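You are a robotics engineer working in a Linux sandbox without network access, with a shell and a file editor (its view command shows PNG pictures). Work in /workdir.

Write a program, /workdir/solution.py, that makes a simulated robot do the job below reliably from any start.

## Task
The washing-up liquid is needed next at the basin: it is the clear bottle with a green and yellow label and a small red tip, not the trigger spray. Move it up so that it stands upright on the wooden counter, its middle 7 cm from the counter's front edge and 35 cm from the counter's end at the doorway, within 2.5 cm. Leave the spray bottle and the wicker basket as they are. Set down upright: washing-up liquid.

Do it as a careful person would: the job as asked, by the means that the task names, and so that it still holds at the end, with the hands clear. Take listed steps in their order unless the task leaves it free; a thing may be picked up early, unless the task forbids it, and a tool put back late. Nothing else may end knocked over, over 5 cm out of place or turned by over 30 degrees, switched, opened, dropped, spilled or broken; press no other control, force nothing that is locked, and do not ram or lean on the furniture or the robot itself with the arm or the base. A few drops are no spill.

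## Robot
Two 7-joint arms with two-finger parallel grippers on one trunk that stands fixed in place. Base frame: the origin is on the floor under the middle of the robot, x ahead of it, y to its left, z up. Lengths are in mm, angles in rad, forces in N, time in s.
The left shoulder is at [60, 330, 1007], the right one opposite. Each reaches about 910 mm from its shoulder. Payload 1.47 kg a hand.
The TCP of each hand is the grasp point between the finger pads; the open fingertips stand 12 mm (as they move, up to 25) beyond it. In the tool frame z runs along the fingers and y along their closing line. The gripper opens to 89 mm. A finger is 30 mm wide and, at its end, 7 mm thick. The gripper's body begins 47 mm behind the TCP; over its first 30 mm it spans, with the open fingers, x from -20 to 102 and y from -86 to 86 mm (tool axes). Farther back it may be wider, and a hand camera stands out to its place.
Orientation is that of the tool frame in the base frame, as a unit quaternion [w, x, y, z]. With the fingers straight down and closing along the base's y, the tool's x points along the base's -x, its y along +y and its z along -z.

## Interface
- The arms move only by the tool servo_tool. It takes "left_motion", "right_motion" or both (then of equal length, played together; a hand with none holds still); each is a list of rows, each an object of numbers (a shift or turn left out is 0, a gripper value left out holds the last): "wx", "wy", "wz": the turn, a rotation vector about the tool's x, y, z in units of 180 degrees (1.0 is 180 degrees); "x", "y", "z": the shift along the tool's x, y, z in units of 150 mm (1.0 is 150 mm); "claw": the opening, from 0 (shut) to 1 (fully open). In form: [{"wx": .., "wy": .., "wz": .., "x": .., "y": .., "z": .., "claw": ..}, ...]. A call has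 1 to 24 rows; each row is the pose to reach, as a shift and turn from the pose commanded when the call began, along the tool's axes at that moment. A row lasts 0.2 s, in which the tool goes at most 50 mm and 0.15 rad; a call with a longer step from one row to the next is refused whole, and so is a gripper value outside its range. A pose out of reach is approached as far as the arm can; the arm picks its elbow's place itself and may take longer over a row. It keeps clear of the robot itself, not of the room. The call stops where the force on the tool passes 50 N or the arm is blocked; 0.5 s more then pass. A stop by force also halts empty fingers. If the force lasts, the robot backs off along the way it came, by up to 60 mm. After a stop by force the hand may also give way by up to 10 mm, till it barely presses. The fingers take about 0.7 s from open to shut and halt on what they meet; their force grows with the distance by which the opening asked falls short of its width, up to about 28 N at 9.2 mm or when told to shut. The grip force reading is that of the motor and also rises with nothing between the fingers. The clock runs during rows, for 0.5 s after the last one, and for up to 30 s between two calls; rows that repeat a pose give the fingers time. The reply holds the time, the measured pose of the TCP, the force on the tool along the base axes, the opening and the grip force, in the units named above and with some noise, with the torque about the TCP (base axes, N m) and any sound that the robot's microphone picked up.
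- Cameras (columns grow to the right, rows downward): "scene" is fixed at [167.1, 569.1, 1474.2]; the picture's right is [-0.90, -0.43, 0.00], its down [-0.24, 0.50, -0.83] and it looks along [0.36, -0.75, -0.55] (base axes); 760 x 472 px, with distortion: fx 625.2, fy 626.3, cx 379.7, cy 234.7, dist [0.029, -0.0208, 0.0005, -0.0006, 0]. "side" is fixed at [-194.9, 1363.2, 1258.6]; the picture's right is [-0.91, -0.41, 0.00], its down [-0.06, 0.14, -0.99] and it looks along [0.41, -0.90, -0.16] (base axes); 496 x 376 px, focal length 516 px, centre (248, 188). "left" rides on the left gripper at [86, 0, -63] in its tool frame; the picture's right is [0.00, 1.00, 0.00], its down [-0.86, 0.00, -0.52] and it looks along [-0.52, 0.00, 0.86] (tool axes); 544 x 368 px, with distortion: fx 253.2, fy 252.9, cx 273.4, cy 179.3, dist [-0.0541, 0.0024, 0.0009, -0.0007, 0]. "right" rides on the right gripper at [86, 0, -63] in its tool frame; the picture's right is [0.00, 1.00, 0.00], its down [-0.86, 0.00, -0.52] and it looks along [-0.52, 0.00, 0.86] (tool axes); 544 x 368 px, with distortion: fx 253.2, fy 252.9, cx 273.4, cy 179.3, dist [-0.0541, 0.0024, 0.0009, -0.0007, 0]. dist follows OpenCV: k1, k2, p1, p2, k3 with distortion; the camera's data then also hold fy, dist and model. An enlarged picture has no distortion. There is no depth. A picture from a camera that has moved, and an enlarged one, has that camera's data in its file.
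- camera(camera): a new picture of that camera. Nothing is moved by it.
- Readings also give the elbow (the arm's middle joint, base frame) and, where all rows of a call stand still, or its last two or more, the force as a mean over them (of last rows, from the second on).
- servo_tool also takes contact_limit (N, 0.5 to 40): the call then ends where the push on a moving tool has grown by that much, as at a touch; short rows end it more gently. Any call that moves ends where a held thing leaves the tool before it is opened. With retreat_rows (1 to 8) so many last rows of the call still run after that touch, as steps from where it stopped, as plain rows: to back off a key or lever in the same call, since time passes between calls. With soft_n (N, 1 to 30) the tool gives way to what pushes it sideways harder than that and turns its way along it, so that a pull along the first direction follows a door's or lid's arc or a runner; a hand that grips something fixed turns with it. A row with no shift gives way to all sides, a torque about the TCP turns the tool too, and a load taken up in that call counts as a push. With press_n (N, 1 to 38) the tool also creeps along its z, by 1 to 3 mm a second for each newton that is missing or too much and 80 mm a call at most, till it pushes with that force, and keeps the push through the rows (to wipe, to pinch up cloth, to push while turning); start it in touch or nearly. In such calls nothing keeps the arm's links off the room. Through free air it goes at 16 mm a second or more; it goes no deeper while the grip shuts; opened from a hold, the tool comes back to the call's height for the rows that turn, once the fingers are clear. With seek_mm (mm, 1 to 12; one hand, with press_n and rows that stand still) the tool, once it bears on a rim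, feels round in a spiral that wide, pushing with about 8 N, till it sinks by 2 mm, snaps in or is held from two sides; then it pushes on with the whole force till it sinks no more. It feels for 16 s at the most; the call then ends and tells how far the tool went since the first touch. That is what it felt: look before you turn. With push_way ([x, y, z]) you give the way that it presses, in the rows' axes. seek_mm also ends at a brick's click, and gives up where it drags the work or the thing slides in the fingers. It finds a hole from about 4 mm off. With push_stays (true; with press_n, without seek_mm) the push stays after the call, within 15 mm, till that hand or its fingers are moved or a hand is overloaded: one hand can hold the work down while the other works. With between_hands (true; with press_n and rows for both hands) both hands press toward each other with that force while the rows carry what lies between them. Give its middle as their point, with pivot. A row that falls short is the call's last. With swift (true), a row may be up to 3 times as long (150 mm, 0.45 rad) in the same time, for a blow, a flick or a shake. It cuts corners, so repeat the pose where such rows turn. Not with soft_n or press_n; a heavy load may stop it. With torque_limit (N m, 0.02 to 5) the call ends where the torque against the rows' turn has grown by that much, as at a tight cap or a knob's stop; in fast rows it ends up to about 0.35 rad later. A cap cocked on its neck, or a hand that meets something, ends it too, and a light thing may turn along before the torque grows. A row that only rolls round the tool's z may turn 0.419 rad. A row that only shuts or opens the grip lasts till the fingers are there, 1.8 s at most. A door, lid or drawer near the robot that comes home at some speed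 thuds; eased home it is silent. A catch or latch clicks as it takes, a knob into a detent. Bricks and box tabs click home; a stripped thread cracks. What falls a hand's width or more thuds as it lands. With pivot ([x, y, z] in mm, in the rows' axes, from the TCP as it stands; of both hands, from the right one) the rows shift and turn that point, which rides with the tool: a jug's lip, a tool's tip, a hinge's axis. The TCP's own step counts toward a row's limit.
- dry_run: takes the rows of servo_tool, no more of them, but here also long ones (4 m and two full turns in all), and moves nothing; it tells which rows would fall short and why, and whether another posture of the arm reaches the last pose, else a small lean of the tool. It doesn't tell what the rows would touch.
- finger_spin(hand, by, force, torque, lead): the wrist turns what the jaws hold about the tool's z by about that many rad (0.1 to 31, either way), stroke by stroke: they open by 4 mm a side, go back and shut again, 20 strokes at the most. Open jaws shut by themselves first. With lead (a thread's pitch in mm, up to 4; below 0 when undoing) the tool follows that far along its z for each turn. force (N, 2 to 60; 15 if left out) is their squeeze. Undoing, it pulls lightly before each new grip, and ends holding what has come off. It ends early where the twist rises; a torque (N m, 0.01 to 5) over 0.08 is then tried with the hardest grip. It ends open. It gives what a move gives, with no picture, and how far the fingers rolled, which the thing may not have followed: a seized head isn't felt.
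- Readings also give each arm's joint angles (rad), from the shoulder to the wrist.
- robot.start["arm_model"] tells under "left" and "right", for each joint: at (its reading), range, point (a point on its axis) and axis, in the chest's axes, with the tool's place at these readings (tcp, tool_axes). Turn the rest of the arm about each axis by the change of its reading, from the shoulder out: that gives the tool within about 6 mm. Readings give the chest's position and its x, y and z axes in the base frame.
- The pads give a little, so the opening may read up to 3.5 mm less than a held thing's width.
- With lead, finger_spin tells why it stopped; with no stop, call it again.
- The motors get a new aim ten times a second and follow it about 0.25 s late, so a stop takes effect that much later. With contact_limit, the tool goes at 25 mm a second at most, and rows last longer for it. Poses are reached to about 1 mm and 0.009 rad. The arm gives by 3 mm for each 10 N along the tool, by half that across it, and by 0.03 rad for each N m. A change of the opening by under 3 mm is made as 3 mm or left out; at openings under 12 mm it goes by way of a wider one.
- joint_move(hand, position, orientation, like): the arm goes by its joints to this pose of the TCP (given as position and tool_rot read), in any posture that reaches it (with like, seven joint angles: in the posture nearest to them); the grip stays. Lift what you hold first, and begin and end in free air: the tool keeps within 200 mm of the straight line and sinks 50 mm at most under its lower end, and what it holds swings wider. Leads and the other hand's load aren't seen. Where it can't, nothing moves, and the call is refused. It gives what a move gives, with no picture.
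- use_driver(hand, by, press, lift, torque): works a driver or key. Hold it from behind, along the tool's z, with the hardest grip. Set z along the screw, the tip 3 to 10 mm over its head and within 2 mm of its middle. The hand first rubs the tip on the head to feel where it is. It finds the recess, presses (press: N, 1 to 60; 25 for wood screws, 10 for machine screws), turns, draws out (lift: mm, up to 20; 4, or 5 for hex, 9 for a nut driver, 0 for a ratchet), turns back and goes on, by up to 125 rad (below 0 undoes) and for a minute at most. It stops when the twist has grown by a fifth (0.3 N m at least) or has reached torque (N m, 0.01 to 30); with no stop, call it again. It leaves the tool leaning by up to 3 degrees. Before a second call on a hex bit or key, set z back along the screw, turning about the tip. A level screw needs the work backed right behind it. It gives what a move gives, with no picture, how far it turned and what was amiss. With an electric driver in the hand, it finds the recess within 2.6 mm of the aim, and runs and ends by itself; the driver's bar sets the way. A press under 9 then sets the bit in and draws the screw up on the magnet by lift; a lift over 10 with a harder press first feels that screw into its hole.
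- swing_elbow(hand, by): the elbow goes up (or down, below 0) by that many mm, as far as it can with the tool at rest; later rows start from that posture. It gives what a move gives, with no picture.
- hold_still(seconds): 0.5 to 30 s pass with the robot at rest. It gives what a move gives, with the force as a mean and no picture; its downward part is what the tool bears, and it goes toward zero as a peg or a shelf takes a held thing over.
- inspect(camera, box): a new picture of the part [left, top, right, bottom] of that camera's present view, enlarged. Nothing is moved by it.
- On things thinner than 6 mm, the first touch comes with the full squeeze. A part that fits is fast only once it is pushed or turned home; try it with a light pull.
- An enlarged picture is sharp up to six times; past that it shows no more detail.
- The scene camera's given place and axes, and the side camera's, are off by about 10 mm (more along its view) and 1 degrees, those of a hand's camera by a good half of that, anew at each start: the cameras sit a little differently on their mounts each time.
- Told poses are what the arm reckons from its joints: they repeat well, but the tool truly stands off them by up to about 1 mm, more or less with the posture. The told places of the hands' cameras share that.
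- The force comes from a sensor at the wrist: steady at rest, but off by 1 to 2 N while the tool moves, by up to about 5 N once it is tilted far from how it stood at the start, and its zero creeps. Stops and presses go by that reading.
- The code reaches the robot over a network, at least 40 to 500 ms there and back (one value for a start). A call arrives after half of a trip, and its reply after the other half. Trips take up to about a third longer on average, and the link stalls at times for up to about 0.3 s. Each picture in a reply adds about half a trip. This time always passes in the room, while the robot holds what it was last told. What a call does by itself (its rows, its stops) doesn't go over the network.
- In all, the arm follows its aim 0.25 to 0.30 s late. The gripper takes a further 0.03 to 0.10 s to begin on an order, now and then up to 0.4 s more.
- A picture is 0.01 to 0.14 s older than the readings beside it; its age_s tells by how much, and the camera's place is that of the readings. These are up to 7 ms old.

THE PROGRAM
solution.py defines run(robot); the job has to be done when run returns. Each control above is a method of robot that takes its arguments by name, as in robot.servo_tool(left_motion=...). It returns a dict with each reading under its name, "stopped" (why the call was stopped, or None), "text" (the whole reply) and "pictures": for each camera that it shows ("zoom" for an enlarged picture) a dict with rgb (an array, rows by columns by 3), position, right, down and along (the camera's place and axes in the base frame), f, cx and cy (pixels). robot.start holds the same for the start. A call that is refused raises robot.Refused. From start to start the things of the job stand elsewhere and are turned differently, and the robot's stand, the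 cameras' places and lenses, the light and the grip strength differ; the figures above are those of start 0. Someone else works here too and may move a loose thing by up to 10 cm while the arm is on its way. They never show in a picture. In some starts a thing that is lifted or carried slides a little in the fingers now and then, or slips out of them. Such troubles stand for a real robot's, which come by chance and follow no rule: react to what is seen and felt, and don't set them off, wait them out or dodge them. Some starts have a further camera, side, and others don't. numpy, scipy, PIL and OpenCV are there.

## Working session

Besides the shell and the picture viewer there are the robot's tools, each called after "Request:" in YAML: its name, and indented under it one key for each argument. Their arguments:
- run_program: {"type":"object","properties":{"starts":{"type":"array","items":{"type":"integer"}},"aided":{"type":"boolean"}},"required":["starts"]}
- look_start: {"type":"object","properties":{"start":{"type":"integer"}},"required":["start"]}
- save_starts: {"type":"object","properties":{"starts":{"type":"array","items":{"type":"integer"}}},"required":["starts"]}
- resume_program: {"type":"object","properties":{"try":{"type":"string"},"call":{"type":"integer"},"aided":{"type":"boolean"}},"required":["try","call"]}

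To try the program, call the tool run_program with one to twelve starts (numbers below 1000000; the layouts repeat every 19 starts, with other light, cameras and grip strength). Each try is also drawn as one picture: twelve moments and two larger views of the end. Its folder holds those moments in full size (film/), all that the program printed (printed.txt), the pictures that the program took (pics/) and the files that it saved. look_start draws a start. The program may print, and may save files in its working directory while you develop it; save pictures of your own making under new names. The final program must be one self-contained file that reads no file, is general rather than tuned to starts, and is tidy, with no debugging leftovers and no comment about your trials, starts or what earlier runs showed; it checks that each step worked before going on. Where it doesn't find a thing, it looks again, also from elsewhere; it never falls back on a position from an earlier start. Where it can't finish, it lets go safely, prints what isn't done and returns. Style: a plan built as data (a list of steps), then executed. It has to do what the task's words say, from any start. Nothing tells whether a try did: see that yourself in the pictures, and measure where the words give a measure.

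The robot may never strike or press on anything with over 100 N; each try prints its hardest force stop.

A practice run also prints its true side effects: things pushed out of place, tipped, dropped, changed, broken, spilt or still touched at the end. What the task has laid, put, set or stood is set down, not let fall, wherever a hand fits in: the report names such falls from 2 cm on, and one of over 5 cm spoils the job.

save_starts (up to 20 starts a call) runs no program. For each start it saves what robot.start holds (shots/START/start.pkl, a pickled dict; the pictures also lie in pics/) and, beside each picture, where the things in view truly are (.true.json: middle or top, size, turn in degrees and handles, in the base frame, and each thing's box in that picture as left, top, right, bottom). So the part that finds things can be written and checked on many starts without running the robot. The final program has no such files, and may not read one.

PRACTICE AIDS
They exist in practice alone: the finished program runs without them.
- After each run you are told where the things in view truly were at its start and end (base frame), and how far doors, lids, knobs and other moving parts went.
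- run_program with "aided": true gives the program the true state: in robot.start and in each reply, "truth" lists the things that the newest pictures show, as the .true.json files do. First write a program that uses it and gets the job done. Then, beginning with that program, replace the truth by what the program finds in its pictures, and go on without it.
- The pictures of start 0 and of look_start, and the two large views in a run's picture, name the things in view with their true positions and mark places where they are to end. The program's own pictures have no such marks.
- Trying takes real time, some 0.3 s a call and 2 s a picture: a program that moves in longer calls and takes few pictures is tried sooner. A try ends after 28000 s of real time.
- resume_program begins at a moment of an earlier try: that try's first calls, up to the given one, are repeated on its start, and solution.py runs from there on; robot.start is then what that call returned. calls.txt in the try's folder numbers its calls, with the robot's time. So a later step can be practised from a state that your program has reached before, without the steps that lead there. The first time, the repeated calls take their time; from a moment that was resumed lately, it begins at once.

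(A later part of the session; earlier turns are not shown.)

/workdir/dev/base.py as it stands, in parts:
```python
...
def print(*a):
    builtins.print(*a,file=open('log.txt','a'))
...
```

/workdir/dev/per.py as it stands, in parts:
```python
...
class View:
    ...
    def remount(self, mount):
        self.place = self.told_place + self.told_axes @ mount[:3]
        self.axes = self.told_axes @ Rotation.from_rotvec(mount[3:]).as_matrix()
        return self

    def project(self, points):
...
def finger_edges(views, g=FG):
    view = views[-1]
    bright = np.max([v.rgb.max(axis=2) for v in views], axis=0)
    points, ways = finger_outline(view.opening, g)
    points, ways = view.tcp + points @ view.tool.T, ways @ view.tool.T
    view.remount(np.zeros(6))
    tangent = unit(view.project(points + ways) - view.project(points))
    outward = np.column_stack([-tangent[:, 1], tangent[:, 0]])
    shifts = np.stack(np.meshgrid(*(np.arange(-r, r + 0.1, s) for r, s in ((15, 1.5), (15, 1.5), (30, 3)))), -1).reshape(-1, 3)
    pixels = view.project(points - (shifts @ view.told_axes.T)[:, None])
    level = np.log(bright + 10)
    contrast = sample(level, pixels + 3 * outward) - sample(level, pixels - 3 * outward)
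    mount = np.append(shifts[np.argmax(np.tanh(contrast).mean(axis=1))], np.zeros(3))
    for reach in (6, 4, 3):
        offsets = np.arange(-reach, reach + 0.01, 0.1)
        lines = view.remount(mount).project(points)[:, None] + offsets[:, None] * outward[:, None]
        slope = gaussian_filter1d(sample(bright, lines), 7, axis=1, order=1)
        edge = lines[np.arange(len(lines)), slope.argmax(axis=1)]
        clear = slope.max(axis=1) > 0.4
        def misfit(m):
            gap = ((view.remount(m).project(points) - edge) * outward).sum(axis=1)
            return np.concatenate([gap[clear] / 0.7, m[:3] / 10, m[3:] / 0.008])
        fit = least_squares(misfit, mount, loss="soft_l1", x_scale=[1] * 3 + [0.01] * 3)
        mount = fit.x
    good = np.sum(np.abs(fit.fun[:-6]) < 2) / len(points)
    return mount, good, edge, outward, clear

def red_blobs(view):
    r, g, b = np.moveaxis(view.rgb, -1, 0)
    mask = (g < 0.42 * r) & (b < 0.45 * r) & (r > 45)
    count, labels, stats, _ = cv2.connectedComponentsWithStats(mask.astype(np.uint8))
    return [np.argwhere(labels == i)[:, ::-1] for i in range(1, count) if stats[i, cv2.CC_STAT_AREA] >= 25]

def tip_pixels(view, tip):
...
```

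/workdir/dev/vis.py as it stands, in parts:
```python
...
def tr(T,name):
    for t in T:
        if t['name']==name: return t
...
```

```bash
cd /workdir; cat dev/vis.py; python3 dev/t1.py; python3 dev/truecal.py; cat runs/007_start0/pics/*right*.json | head -60; ls runs/007_start0 runs/007_start0/pics
```

```text
import numpy as np, cv2, pickle, glob
from scipy.spatial.transform import Rotation as Rot
from scipy.optimize import least_squares
def pose(r, hand):
    w,x,y,z = r[hand+'_tool_rot']
    return np.array(r[hand+'_position'],float), Rot.from_quat([x,y,z,w]).as_matrix()
class V:
    def __init__(s,pic):
        s.rgb=np.asarray(pic['rgb']); s.C=np.array(pic['position'],float)
        s.R=Rot.from_matrix(np.column_stack([pic['right'],pic['down'],pic['along']])).as_matrix()
        s.K=np.array([[pic['f'],0,pic['cx']],[0,pic.get('fy',pic['f']),pic['cy']],[0,0,1.]]); s.d=np.array(pic.get('dist',np.zeros(5)),float)
    def proj(s,P):
        q=(np.reshape(P,(-1,3))-s.C)@s.R
        return cv2.projectPoints(q,np.zeros(3),np.zeros(3),s.K,s.d)[0].reshape(np.shape(P)[:-1]+(2,))
    def ray(s,uv):
        n=cv2.undistortPoints(np.array(uv,float).reshape(-1,1,2),s.K,s.d).reshape(-1,2)
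        r=np.c_[n,np.ones(len(n))]@s.R.T; r/=np.linalg.norm(r,axis=1,keepdims=True)
        return r.reshape(np.shape(uv)[:-1]+(3,))
def tr(T,name):
    for t in T:
        if t['name']==name: return t
def blobs(v):
    f=cv2.GaussianBlur(v.rgb.astype(np.float32),(0,0),0.7); R,G,B=f[...,0],f[...,1],f[...,2]
    m=((G<0.42*R)&(B<0.45*R)&(R>55)).astype(np.uint8)
    n,l,st,c=cv2.connectedComponentsWithStats(m)
    return [(c[i],st[i],f[l==i].mean(0)) for i in range(1,n) if st[i,4]>=15]
def tri(Cs,Ds):
    A=sum(np.eye(3)-np.outer(d,d) for d in Ds); b=sum((np.eye(3)-np.outer(d,d))@c for c,d in zip(Cs,Ds))
    return np.linalg.solve(A,b)
006_start10/ [ 3.1  7.3 -4.8] [ 1.4  0.7 -0.3] 0.93 err [0.2 0.3 9.8] dr [-2.1 -2.  -0.8 -1.  -1.  -0.9] 0.3
006_start11/ [-0.4 -0.9  1. ] [ 2.1  0.3 -0.1] 0.84 err [-2.   0.2 14.2] dr [-1.8 -1.7 -1.2 -1.5 -1.5 -0.9] 0.2
006_start12/ [-0.1  3.5  7. ] [ 0.9  0.2 -0.3] 0.96 err [-0.2 -0.8  7.5] dr [-1.3 -1.1 -0.6 -0.7 -0.4 -0. ] 0.2
006_start13/ [ -3.2   4.6 -14.6] [ 2.5 -0.  -0.2] 0.85 err [-1.7  1.5 18.2] dr [-1.4 -1.3 -1.  -0.8 -0.2 -0.5] 0.2
006_start14/ [-0.2  3.1 -0.4] [2.2 0.5 0.6] 0.93 err [-1.  -1.5 11. ] dr [-2.2 -2.4 -1.6 -1.3 -1.3 -1. ] 0.2
006_start15/ [ 2.9  4.1 11.8] [ 1.1  0.2 -0.2] 0.97 err [ 0.4 -1.5  4.4] dr [-1.5 -1.4 -0.9 -1.  -0.6 -0.4] 0.2
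006_start2/l [ 1.8  4.1 10.5] [ 0.7  0.4 -0.2] 0.9 err [-0.3 -1.6  2.9] dr [-1.6 -1.5 -1.2 -1.1 -1.2 -8.3] 0.2
006_start5/l [ 1.2 -1.4  1.5] [ 2.1  0.  -0.1] 0.9 err [-0.8 -1.3 13.5] dr [-2.2 -2.2 -1.7 -2.5 -1.7 -1.8] 0.2
006_start6/l [-1.8  2.3  8.6] [ 1.3 -0.3 -0.3] 0.94 err [-1.2 -0.8  9.5] dr [-1.8 -1.7 -1.3 -1.3 -1.2 -2.4] 0.2
006_start7/l [ 2.6  0.5 14.4] [ 0.5  0.3 -0.5] 0.9 err [-0.4 -1.6  7.4] dr [-1.3 -1.  -0.9 -1.3 -0.7 -0.4] 0.2
006_start8/l [-1.1  6.5 -9.2] [ 1.8 -0.3 -0.2] 0.87 err [-2.5 -0.9 13.9] dr [-1.8 -1.7 -1.2 -0.8 -0.7 -0.8] 0.2
006_start9/l [ -0.7   6.4 -14.5] [ 2.8 -0.1 -0.2] 0.85 err [-1.5 -1.  13.7] dr [-1.5 -1.4 -0.6 -0.6 -0.2 -0.6] 0.2
007_start0/l [3.1 5.2 0.3] [ 0.8  0.6 -0.2] 0.91 err [0.7 0.1 6.5] dr [-1.6 -1.6 -1.3 -1.9 -1.1 -1.2] 0.2
007_start16/ [ 1.3  4.9 14.7] [ 0.7  0.3 -0.6] 0.96 err [-0.1  1.6  2.2] dr [-1.4 -1.4 -0.9 -0.6  0.  -0.4] 0.2
007_start17/ [ 1.4  0.8 -1.1] [1.9 0.3 0.2] 0.87 err [ 0.4  0.3 10.1] dr [-1.5 -1.3 -1.1 -1.5 -0.7 -0.9] 0.2
007_start18/ [ 1.   3.3 15.9] [ 1.6  0.3 -0.2] 0.94 err [ 0.6 -0.7  2.8] dr [-1.4 -1.2 -1.2 -1.3 -0.7 -0.9] 0.2
007_start2/l [-0.5  6.7 10.1] [ 0.7  0.1 -0.1] 0.99 err [-1.  -0.1  4.9] dr [-1.7 -1.6 -1.2 -1.2 -0.7] 0.2
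007_start31/ [ 2.1  4.9 -6.1] [ 1.8  0.2 -0.7] 0.91 err [-0.7 -0.  11.7] dr [-1.7 -1.  -0.8 -1.  -0.3 -0.5] 0.3
006_start10/ [ 6.4  6.8 -1.1  0.5 -0.1  0.1] 0.36 6
006_start11/ [-1.  -1.8  4.1  0.8  0.2  0.3] 0.31 6
006_start12/ [-0.8  3.6  9.2  0.3  0.1  0.1] 0.29 6
006_start13/ [ -2.    2.3 -10.2   0.7  -0.2   0. ] 0.19 6
006_start14/ [ 0.6  2.3  1.1  1.  -0.1  0.8] 0.33 6
006_start15/ [ 3.9  4.6 12.3  0.7 -0.4  0.1] 0.4 6
006_start2/l [ 5.8  2.8 -2.8 -0.5 -1.   1.1] 0.48 6
006_start5/l [ 1.2 -2.   5.1  0.7 -0.3 -0. ] 0.3 6
006_start6/l [-0.3  1.3  6.4  0.1 -0.8  0.1] 0.26 6
006_start7/l [ 3.8  0.2 16.6 -0.2 -0.4 -0.3] 0.27 6
006_start8/l [-1.   4.7 -4.8  0.6 -0.7 -0.3] 0.25 6
006_start9/l [ -0.1   4.7 -11.2   1.4  -0.6   0.1] 0.28 6
007_start0/l [ 4.4  3.9  1.2 -0.2  0.4 -0.2] 0.44 6
007_start16/ [ 3.2  3.7 15.   0.5 -0.1  0. ] 0.29 6
007_start17/ [ 2.  -1.1  0.7  0.5  0.4  0.3] 0.36 6
007_start18/ [ 1.   2.4 15.4  1.1  0.2 -0.2] 0.41 6
007_start2/l [-2.   6.2  8.1  0.3  0.3  0.1] 0.18 5
007_start31/ [ 2.4  2.2 -2.5  0.2  0.  -0.4] 0.34 6
{"position": [301.4, -253.2, 1142.0], "right": [0.0003, 1.0, 0.0003], "down": [0.8552, -0.0005, 0.5184], "along": [0.5184, 0.0001, -0.8552], "f": 253.2, "cx": 273.4, "cy": 179.3, "fy": 252.9, "dist": [-0.0541, 0.0024, 0.0009, -0.0007, 0], "model": "radial", "age_s": 0.029}{"position": [384.7, 10.1, 1321.0], "right": [-0.0018, -1.0, -0.0008], "down": [-0.9975, 0.0019, -0.0706], "along": [0.0706, 0.0007, -0.9975], "f": 253.2, "cx": 273.4, "cy": 179.3, "fy": 252.9, "dist": [-0.0541, 0.0024, 0.0009, -0.0007, 0], "model": "radial", "age_s": 0.028}{"position": [420.0, 75.3, 1295.8], "right": [-0.4234, -0.906, -0.002], "down": [-0.7951, 0.3727, -0.4785], "along": [0.4343, -0.2009, -0.8781], "f": 253.2, "cx": 273.4, "cy": 179.3, "fy": 252.9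, "dist": [-0.0541, 0.0024, 0.0009, -0.0007, 0], "model": "radial", "age_s": 0.044}{"position": [459.2, -56.1, 1286.7], "right": [-0.341, -0.9401, -0.0004], "down": [-0.8207, 0.2979, -0.4875], "along": [0.4584, -0.1658, -0.8731], "f": 253.2, "cx": 273.4, "cy": 179.3, "fy": 252.9, "dist": [-0.0541, 0.0024, 0.0009, -0.0007, 0], "model": "radial", "age_s": 0.038}{"position": [530.1, 2.0, 1252.5], "right": [-0.5009, -0.8655, 0.0037], "down": [-0.8279, 0.4778, -0.2939], "along": [0.2526, -0.1503, -0.9558], "f": 253.2, "cx": 273.4, "cy": 179.3, "fy": 252.9, "dist": [-0.0541, 0.0024, 0.0009, -0.0007, 0], "model": "radial", "age_s": 0.035}{"position": [578.3, -24.6, 1200.5], "right": [-0.501, -0.8655, 0.0003], "down": [-0.8291, 0.4798, -0.2871], "along": [0.2484, -0.1441, -0.9579], "f": 253.2, "cx": 273.4, "cy": 179.3, "fy": 252.9, "dist": [-0.0541, 0.0024, 0.0009, -0.0007, 0], "model": "radial", "age_s": 0.029}{"position": [620.0, -49.2, 1159.8], "right": [-0.5008, -0.8655, -0.0074], "down": [-0.8271, 0.481, -0.2909], "along": [0.2553, -0.1395, -0.9568], "f": 253.2, "cx": 273.4, "cy": 179.3, "fy": 252.9, "dist": [-0.0541, 0.0024, 0.0009, -0.0007, 0], "model": "radial", "age_s": 0.025}{"position": [618.9, -49.6, 1159.7], "right": [-0.501, -0.8654, -0.0088], "down": [-0.8263, 0.4812, -0.2925], "along": [0.2573, -0.1392, -0.9562], "f": 253.2, "cx": 273.4, "cy": 179.3, "fy": 252.9, "dist": [-0.0541, 0.0024, 0.0009, -0.0007, 0], "model": "radial", "age_s": 0.05}{"position": [620.4, -49.1, 1173.5], "right": [-0.501, -0.8654, -0.0014], "down": [-0.8287, 0.4803, -0.2872], "along": [0.2492, -0.1427, -0.9579], "f": 253.2, "cx": 273.4, "cy": 179.3, "fy": 252.9, "dist": [-0.0541, 0.0024, 0.0009, -0.0007, 0], "model": "radial", "age_s": 0.043}{"position": [556.7, -84.2, 1173.9], "right": [-0.5012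, -0.8654, -0.0022], "down": [-0.8286, 0.4806, -0.287], "along": [0.2494, -0.1419, -0.958], "f": 253.2, "cx": 273.4, "cy": 179.3, "fy": 252.9, "dist": [-0.0541, 0.0024, 0.0009, -0.0007, 0], "model": "radial", "age_s": 0.05}{"position": [478.6, -39.5, 1240.6], "right": [-0.5035, -0.8641, -0.0009], "down": [-0.8262, 0.4817, -0.292], "along": [0.2528, -0.1463, -0.9564], "f": 253.2, "cx": 273.4, "cy": 179.3, "fy": 252.9, "dist": [-0.0541, 0.0024, 0.0009, -0.0007, 0], "model": "radial", "age_s": 0.035}runs/007_start0:
calls.txt
film
film.png
log.pkl
log.txt
pics
printed.txt
solution.py

runs/007_start0/pics:
000_left.json
000_left.png
000_right.json
000_right.png
000_scene.json
000_scene.png
000_side.json
000_side.png
005_right.json
005_right.png
007_right.json
007_right.png
009_right.json
009_right.png
012_right.json
012_right.png
014_right.json
014_right.png
017_right.json
017_right.png
019_right.json
019_right.png
021_right.json
021_right.png
025_right.json
025_right.png
030_right.json
030_right.png
```

View /workdir/pics/a.png

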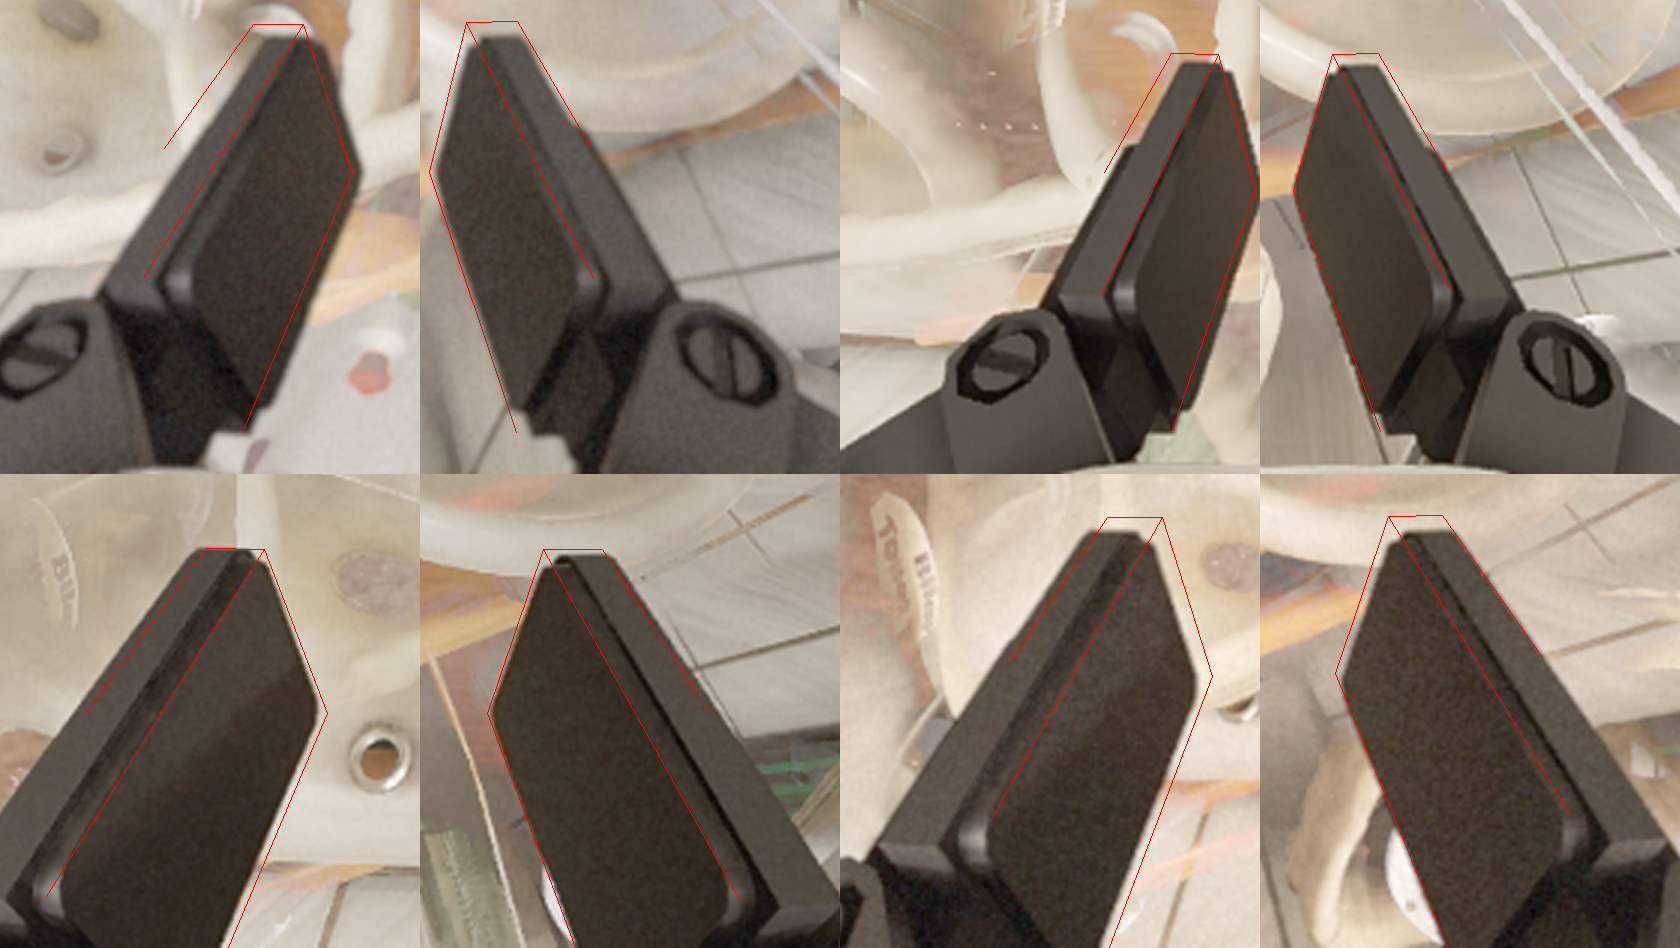

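```bash
cd /workdir; python3 - <<'E'
import re
s=open('dev/per.py').read()
s=s.replace('''        self.place = self.told_place + self.told_axes @ mount[:3]
        self.axes = self.told_axes @ Rotation.from_rotvec(mount[3:]).as_matrix()
''','''        self.axes = self.told_axes @ Rotation.from_rotvec(mount[3:]).as_matrix()
        self.place = self.tcp + self.axes @ (self.told_axes.T @ (self.told_place - self.tcp) + mount[:3])
''')
s=s.replace("mount = np.append(shifts[np.argmax(np.tanh(contrast).mean(axis=1))], np.zeros(3))","mount = np.append(shifts[np.argmax(np.tanh(contrast).mean(axis=1))], np.zeros(3))")
s=s.replace("m[:3] / 10, m[3:] / 0.008])","m[:3] / 10, m[3:] / [0.0001,0.008,0.008]])").replace('loss="soft_l1", x_scale=[1] * 3 + [0.01] * 3)','loss="soft_l1", x_scale=[1] * 3 + [0.001] * 3)')
open('dev/per2.py','w').write(s)
E
cat > dev/t3.py <<'E'
import sys; sys.path.insert(0,'/workdir/dev')
from per2 import *
import pickle,glob,time
from vis import tr,tri
np.set_printoptions(precision=1,suppress=True,linewidth=170)
runs=[]
for f in sorted(glob.glob('/workdir/runs/00[67]*/log.pkl')):
    L=pickle.load(open(f,'rb'))
    Vs={e[0]:(View(e[2],e[3],e[1]),tr(e[4],'washing-up liquid cap')) for e in L if e[1]!='scene'}
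    op=[Vs[k][0] for k in('start','v0','v1','v2')]
    m,good,edge,outw,clear=finger_edges(op)
    obs=[]
    for k in ('v0','v1','v2','pre','pre2','at','back'):
        v,t=Vs[k]; v.remount(m); P=np.array(t['centre'])+[0,0,13.5]; uv=v.project(P)
        bs=red_blobs(v)
        if not bs or t['tilt']>0: continue
        b=min(bs,key=lambda b:np.linalg.norm(b.mean(0)-uv))
        if np.linalg.norm(b.mean(0)-uv)>20: continue
        px=tip_pixels(v,P); obs.append((k,v,P,b.mean(0)+uv-px.mean(0),np.sqrt(len(b)/np.pi)-np.sqrt(len(px)/16/np.pi)))
    def fit(keys):
        o=[x for x in obs if x[0] in keys]
        def res(x):
            mm=np.r_[m[:3],x[3:]]
            return np.r_[np.concatenate([(a[1].remount(mm).project(x[:3])-a[3])/1.0 for a in o]),(x[3:]-m[3:])/0.01]
        s=least_squares(res,np.r_[o[0][2],m[3:]],x_scale=[1,1,1,.01,.01,.01]); return s.x[:3]-o[0][2],np.degrees(s.x[3:]),s.fun[:-3].std()
    e,rot,rms=fit(('v1','v2','pre','pre2')); e2,rot2,rms2=fit(('v1','v2','pre','pre2','at'))
    print(f[14:26],m[:3],np.degrees(m[3:]),round(good,2),'err',e,rot,round(rms,2),'|',e2,rot2,round(rms2,2),[x[0] for x in obs][0])
    runs.append((f,op[-1],m,edge,outw,clear,obs))
pickle.dump(runs,open('/tmp/runs.pkl','wb'))
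E
python3 dev/t3.py
```

```text
006_start10/ [ 4.6  4.9 -3.8] [ 0.   0.3 -0.3] 0.91 err [1.6 1.  0.4] [-0.1  0.3 -0.3] 0.3 | [1.  1.2 2.1] [ 0.   0.2 -0.2] 0.33 v1
006_start11/ [ 0.1 -4.3  2.6] [ 0.   0.3 -0.1] 0.82 err [-0.3 -1.1  0.1] [0.1 0.4 0. ] 0.19 | [-0.1 -1.  -0.5] [ 0.   0.4 -0. ] 0.22 v1
006_start12/ [0.5 2.1 7.6] [ 0.   0.2 -0.3] 0.91 err [ 0.  -1.2  1.8] [-0.1  0.3 -0.2] 0.17 | [-0.2 -1.2  2.4] [ 0.   0.3 -0.2] 0.18 v0
006_start13/ [ -3.1  -0.2 -13. ] [ 0.   0.2 -0.2] 0.82 err [ 1.2  0.1 -0.3] [ 0.   0.2 -0.3] 0.05 | [0.6 0.5 2. ] [ 0.2  0.1 -0.2] 0.17 v1
006_start14/ [ 0.2 -0.5  1.2] [0.  0.3 0.7] 0.87 err [ 1.1 -1.5 -4.1] [0.  0.2 0.7] 0.12 | [ 0.5 -0.8 -1.3] [0.3 0.1 0.7] 0.24 v1
006_start15/ [ 3.5  2.6 12.6] [ 0.  -0.  -0.2] 0.88 err [ 1.3 -0.8 -2.1] [-0.  -0.1 -0.3] 0.1 | [ 0.5 -0.6  0.3] [ 0.2 -0.2 -0.2] 0.24 v0
006_start2/l [ 2.6  3.1 11. ] [ 0.   0.2 -0.2] 0.88 err [ 0.9 -0.7 -2.6] [-0.   0.1 -0.2] 0.15 | [ 0.7 -0.7 -2.5] [-0.1  0.1 -0.2] 0.17 v1
006_start5/l [ 1.4 -4.8  3.1] [ 0.  -0.  -0.1] 0.79 err [ 0.9 -1.1  0.4] [ 0.1 -0.1 -0.2] 0.25 | [ 0.3 -0.9  2.2] [ 0.2 -0.2 -0.2] 0.26 v0
006_start6/l [-2.1  0.4  9.5] [ 0.  -0.2 -0.3] 0.88 err [ 0.8 -0.7 -0.7] [-0.1 -0.3 -0.4] 0.11 | [ 0.7  0.1 -0.3] [-0.1 -0.4 -0.4] 0.43 v1
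006_start7/l [ 3.5 -0.2 14.8] [ 0.   0.2 -0.5] 0.88 err [0.4 0.2 3.5] [-0.2 -0.4 -0.6] 0.35 | [ 0.3 -0.1  3.1] [-0.2 -0.3 -0.6] 0.41 v0
006_start8/l [-1.4  3.2 -8. ] [ 0.  -0.3 -0.2] 0.84 err [ 0.  -0.3  1.4] [ 0.1 -0.6 -0.4] 0.29 | [-0.6 -0.4  2.9] [ 0.2 -0.5 -0.3] 0.37 v1
006_start9/l [ -0.7   1.  -12.5] [ 0.  -0.2 -0.2] 0.82 err [ 0.9 -1.5 -4.5] [ 0.2 -0.1 -0.2] 0.25 | [ 0.3 -0.7 -1.7] [ 0.4 -0.4 -0.2] 0.32 v1
007_start0/l [4.3 3.9 0.8] [ 0.   0.4 -0.1] 0.91 err [1.2 0.7 0.8] [-0.3  0.4 -0.3] 0.36 | [0.2 0.8 3.2] [-0.1  0.4 -0.2] 0.49 v1
007_start16/ [ 2.1  4.  15.2] [ 0.   0.2 -0.6] 0.93 err [ 0.2  1.2 -1.7] [ 0.   0.3 -0.5] 0.09 | [-0.6  1.4  0.6] [ 0.2  0.2 -0.4] 0.25 v1
007_start17/ [ 1.9 -2.5  0.3] [ 0.  -0.1  0.3] 0.82 err [ 0.8 -0.   0.7] [0.2 0.3 0.3] 0.26 | [0.2 0.2 2.5] [0.3 0.3 0.4] 0.31 v1
007_start18/ [ 1.6  1.1 17.1] [ 0.   0.2 -0.2] 0.88 err [ 0.8 -1.  -3.2] [ 0.6  0.5 -0.3] 0.48 | [-0.1 -0.   0.4] [ 0.8  0.2 -0.2] 0.57 v1Traceback (most recent call last):
  File "/workdir/dev/t3.py", line 14, in <module>
    v,t=Vs[k]; v.remount(m); P=np.array(t['centre'])+[0,0,13.5]; uv=v.project(P)
                                        ~^^^^^^^^^^
TypeError: 'NoneType' object is not subscriptable
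```

```bash
cd /workdir; cat > /tmp/v.py <<'E'
import pickle,cv2,numpy as np
rows=[]
for s in (0,16,17):
    L={e[0]:e for e in pickle.load(open(f'/workdir/runs/007_start{s}/log.pkl','rb'))}
    rows.append(np.hstack([L[k][2]['rgb'] for k in ('v0','v1','v2')]))
    print(s,[ (t['name'],t['centre']) for t in L['start'][4]])
cv2.imwrite('/workdir/pics/a.png',np.vstack(rows)[...,::-1])
E
python3 /tmp/v.py
```

```text
Traceback (most recent call last):
  File "/tmp/v.py", line 6, in <module>
    print(s,[ (t['name'],t['centre']) for t in L['start'][4]])
                         ~^^^^^^^^^^
KeyError: 'centre'
```

View /workdir/pics/a.png

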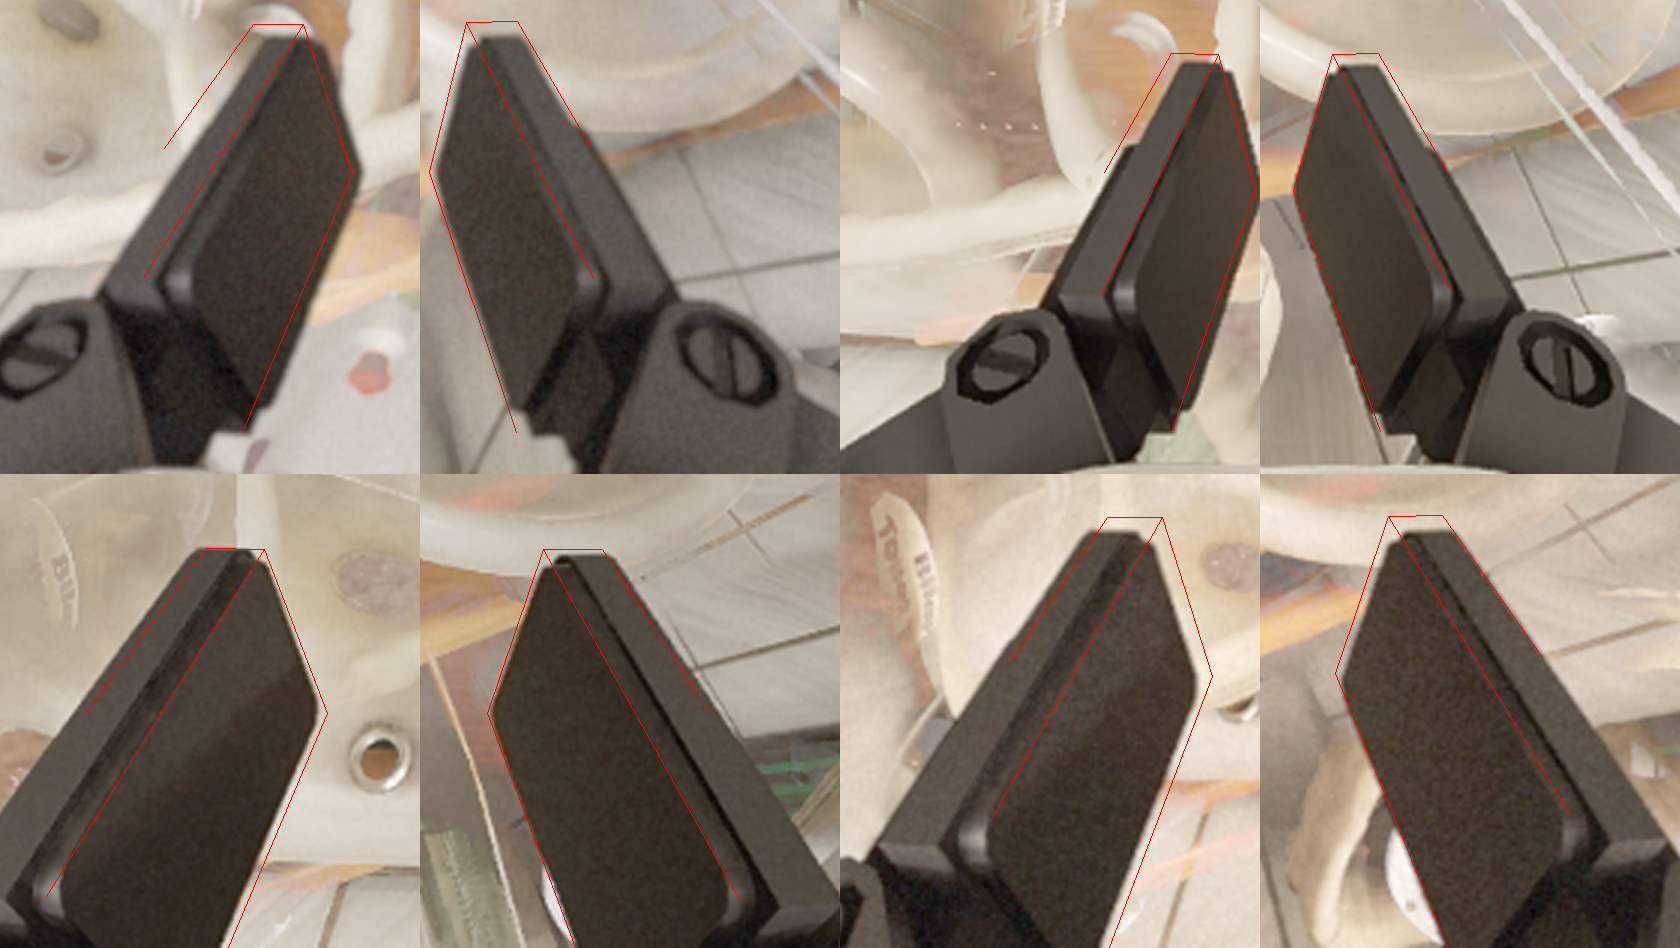

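```bash
cd /workdir; sed -i "s/print(s,.*/print(s,L['start'][4]) if s==0 else 0/" /tmp/v.py; python3 /tmp/v.py
```

```text
0 [{'name': 'washing-up liquid bottle', 'centre': [614.0, -46.0, 944.0], 'size': [70.0, 45.0, 192.0], 'yaw': 84.0, 'tilt': 0, 'foot_top_z': [848.0, 1040.0]}, {'name': 'vanity top', 'top': [630.0, 50.0, 848.0], 'size': [270.0, 390.0], 'yaw': -180.0}, {'name': 'lined wicker basket', 'centre': [607.0, 124.0, 948.0], 'size': [236.0, 192.0, 200.0], 'yaw': -180.0, 'tilt': 0, 'foot_top_z': [848.0, 1048.0]}, {'name': 'washing-up liquid cap', 'centre': [614.0, -46.0, 1047.0], 'size': [25.0, 25.0, 39.0], 'yaw': 84.0, 'tilt': 0, 'foot_top_z': [1027.0, 1066.0]}, {'name': 'purple toilet roll pack', 'centre': [607.0, 122.0, 928.0], 'corners': [[521.0, 72.0, 859.0], [693.0, 72.0, 859.0], [693.0, 176.0, 859.0], [521.0, 176.0, 859.0]], 'top_z': 1023.0}, {'name': 'thin toilet roll', 'centre': [647.0, 124.0, 908.0], 'size': [78.0, 78.0, 97.0], 'yaw': 180.0, 'tilt': 0, 'foot_top_z': [859.0, 956.0]}, {'name': 'hot tap knob', 'centre': [726.0, -383.0, 1096.0], 'handles': [[726.0, -382.0, 1097.0]], 'moves': 'turns', 'axis': [0.0, 0.5, 0.87], 'pivot': [726.0, -387.0, 1088.0], 'now': 0.0, 'shut_open': [0.0, 90.0]}, {'name': 'red spray trigger', 'centre': [753.0, -110.0, 1068.0], 'handles': [[758.0, -110.0, 1062.0]], 'moves': 'turns', 'axis': [0.0, 1.0, 0.0], 'pivot': [745.0, -110.0, 1090.0], 'now': -0.0, 'shut_open': [0.0, 22.0]}, {'name': 'glass cleaner spray', 'centre': [714.0, -110.0, 978.0], 'size': [105.0, 54.0, 261.0], 'yaw': -180.0, 'tilt': 0, 'foot_top_z': [848.0, 1109.0]}, {'name': 'heater cord', 'centre': [204.0, -498.0, 1340.0], 'corners': [[200.0, -498.0, 801.0], [209.0, -498.0, 1023.0], [209.0, -498.0, 1043.0], [200.0, -498.0, 801.0]], 'top_z': 1930.0}, {'name':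 'blue tap lever', 'centre': [749.0, -354.0, 1248.0], 'handles': [[763.0, -351.0, 1250.0]], 'moves': 'turns', 'axis': [0.0, 0.0, 1.0], 'pivot': [717.0, -359.0, 1241.0], 'now': 0.0, 'shut_open': [0.0, 90.0]}, {'name': 'hand soap bottle', 'centre': [708.0, -485.0, 963.0], 'size': [86.0, 46.0, 116.0], 'yaw': -149.0, 'tilt': 0, 'foot_top_z': [905.0, 1021.0]}]
```

View /workdir/pics/a.png

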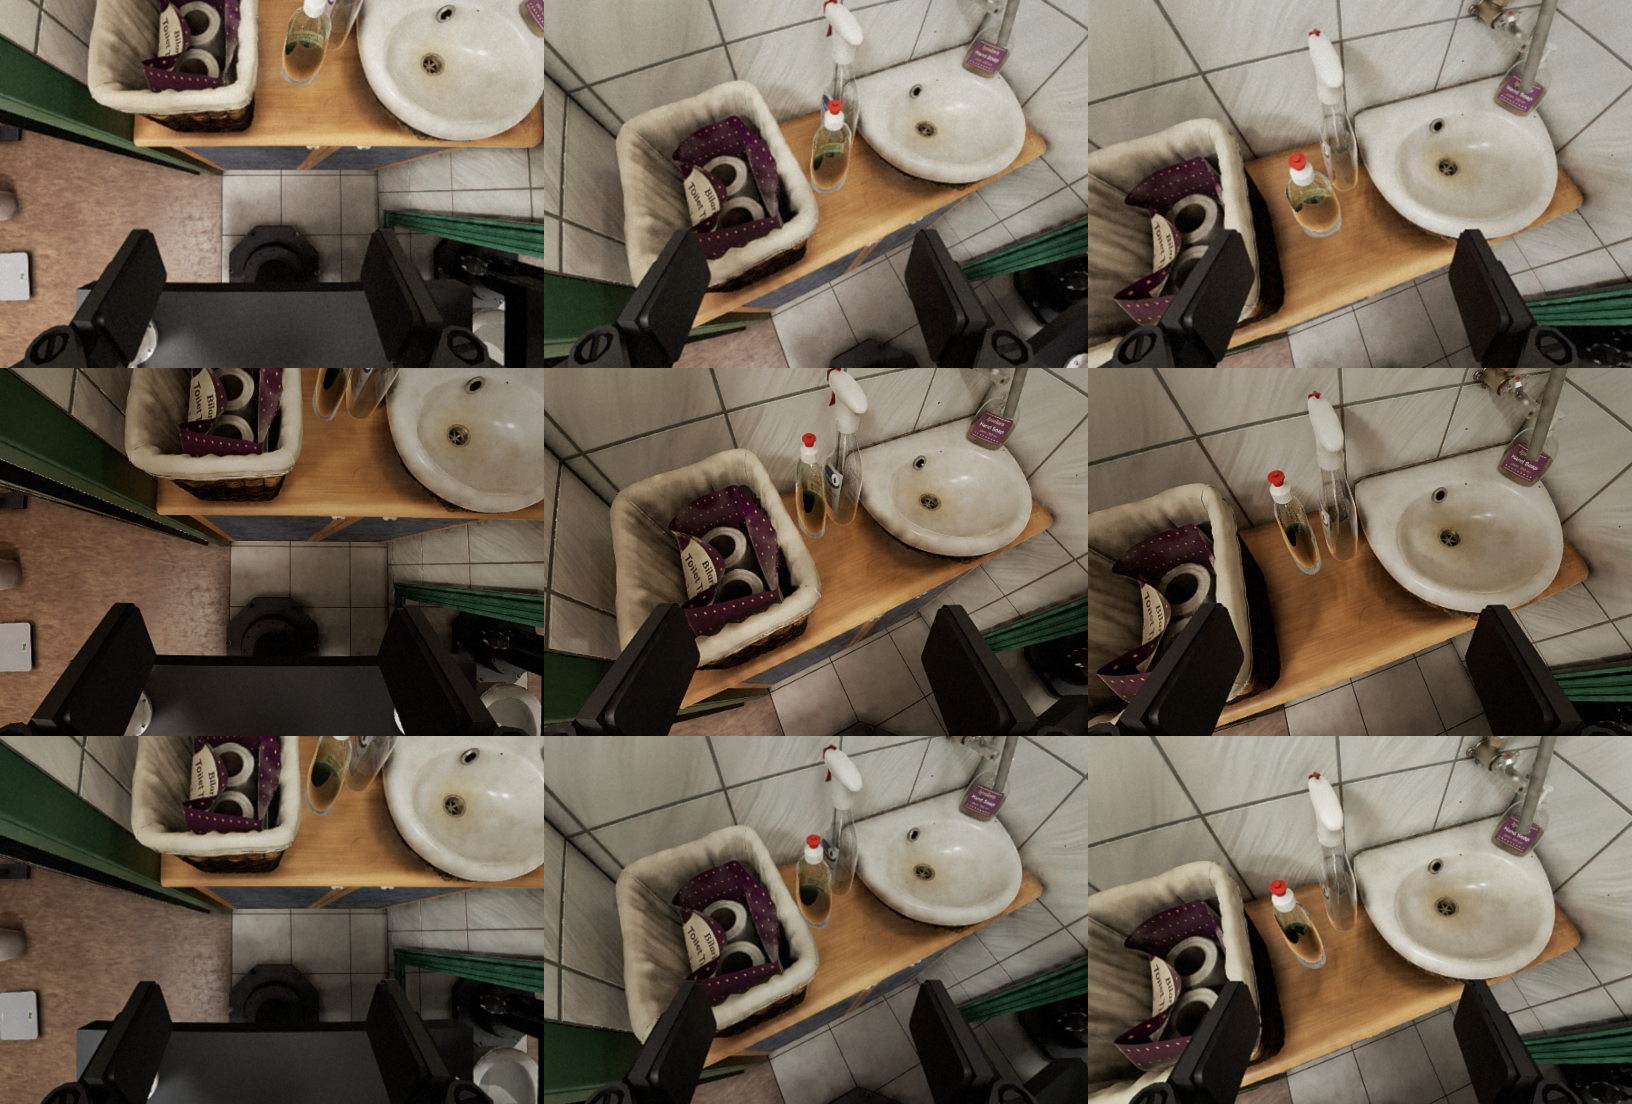

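```bash
cd /workdir; cat > /tmp/v.py <<'E'
import sys; sys.path.insert(0,'/workdir/dev')
from per2 import *
import pickle,glob
from vis import tr
out=[]
for f in sorted(glob.glob('/workdir/runs/007*/log.pkl'))+sorted(glob.glob('/workdir/runs/006*/log.pkl'))[:6]:
    L=pickle.load(open(f,'rb'))
    Vs={e[0]:View(e[2],e[3],e[1]) for e in L if e[1]!='scene'}
    m=finger_edges([Vs[k] for k in('start','v0','v1','v2')])[0]
    end=tr(L[0][4],'lined wicker basket')['centre'][1]+146
    v=Vs['v0'].remount(m)
    xs=np.arange(580,400,-1.); ys=np.arange(end+80,end-450,-1.)
    P=np.stack([*np.meshgrid(xs,ys,indexing='ij'),np.full((len(xs),len(ys)),842.)],-1)
    uv=v.project(P).astype(np.float32)
    im=cv2.remap(v.rgb,uv[...,0],uv[...,1],cv2.INTER_LINEAR)
    im=(255*(im/255)**0.7).astype(np.uint8)
    im[100,::6]=(0,255,255); im[::6,80]=(0,255,255)
    out.append(im)
    r,g,b=cv2.remap(v.rgb,uv[...,0],uv[...,1],cv2.INTER_LINEAR).transpose(2,0,1)
    print(f[14:26],[np.round([c[a].mean() for c in (r,g,b)]) for a in (np.s_[88:96,400:440],np.s_[88:96,90:110],np.s_[88:96,50:70],np.s_[115:130,300:400],np.s_[165:175,20:100])])
cv2.imwrite('/workdir/pics/a.png',np.vstack([np.hstack(out[i:i+3]) for i in range(0,12,3)])[...,::-1])
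E
python3 /tmp/v.py
```

```text
007_start0/l [array([223., 191., 138.], dtype=float32), array([221., 187., 139.], dtype=float32), array([74., 86., 60.], dtype=float32), array([76., 75., 79.], dtype=float32), array([147., 115.,  97.], dtype=float32)]
007_start16/ [array([181., 146.,  95.], dtype=float32), array([142.,  98.,  59.], dtype=float32), array([31., 27., 12.], dtype=float32), array([49., 44., 42.], dtype=float32), array([107.,  79.,  61.], dtype=float32)]
007_start17/ [array([200., 167., 114.], dtype=float32), array([174., 131.,  87.], dtype=float32), array([39., 41., 24.], dtype=float32), array([50., 47., 46.], dtype=float32), array([104.,  83.,  69.], dtype=float32)]
007_start18/ [array([204., 163., 110.], dtype=float32), array([147.,  98.,  61.], dtype=float32), array([42., 40., 21.], dtype=float32), array([66., 59., 59.], dtype=float32), array([115.,  89.,  76.], dtype=float32)]
007_start2/l [array([219., 172., 110.], dtype=float32), array([166., 110.,  70.], dtype=float32), array([45., 43., 24.], dtype=float32), array([75., 59., 51.], dtype=float32), array([131.,  95.,  74.], dtype=float32)]
007_start31/ [array([217., 171., 109.], dtype=float32), array([200., 152., 102.], dtype=float32), array([53., 55., 33.], dtype=float32), array([64., 59., 58.], dtype=float32), array([121.,  89.,  69.], dtype=float32)]
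006_start10/ [array([206., 172., 119.], dtype=float32), array([205., 176., 138.], dtype=float32), array([53., 65., 45.], dtype=float32), array([55., 54., 60.], dtype=float32), array([49., 39., 32.], dtype=float32)]
006_start11/ [array([210., 170., 111.], dtype=float32), array([205., 168., 122.], dtype=float32), array([54., 62., 37.], dtype=float32), array([66., 58., 54.], dtype=float32), array([102.,  73.,  54.], dtype=float32)]
006_start12/ [array([222., 178., 118.], dtype=float32), array([227., 187., 141.], dtype=float32), array([64., 74., 48.], dtype=float32), array([80., 67., 63.], dtype=float32), array([122.,  89.,  70.], dtype=float32)]
006_start13/ [array([229., 187., 126.], dtype=float32), array([219., 181., 135.], dtype=float32), array([56., 67., 44.], dtype=float32), array([70., 64., 65.], dtype=float32), array([95., 72., 58.], dtype=float32)]
006_start14/ [array([239., 203., 148.], dtype=float32), array([234., 201., 158.], dtype=float32), array([72., 84., 56.], dtype=float32), array([86., 81., 86.], dtype=float32), array([139., 106.,  88.], dtype=float32)]
006_start15/ [array([212., 173., 117.], dtype=float32), array([203., 164., 118.], dtype=float32), array([47., 56., 35.], dtype=float32), array([54., 52., 56.], dtype=float32), array([79., 59., 47.], dtype=float32)]
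```

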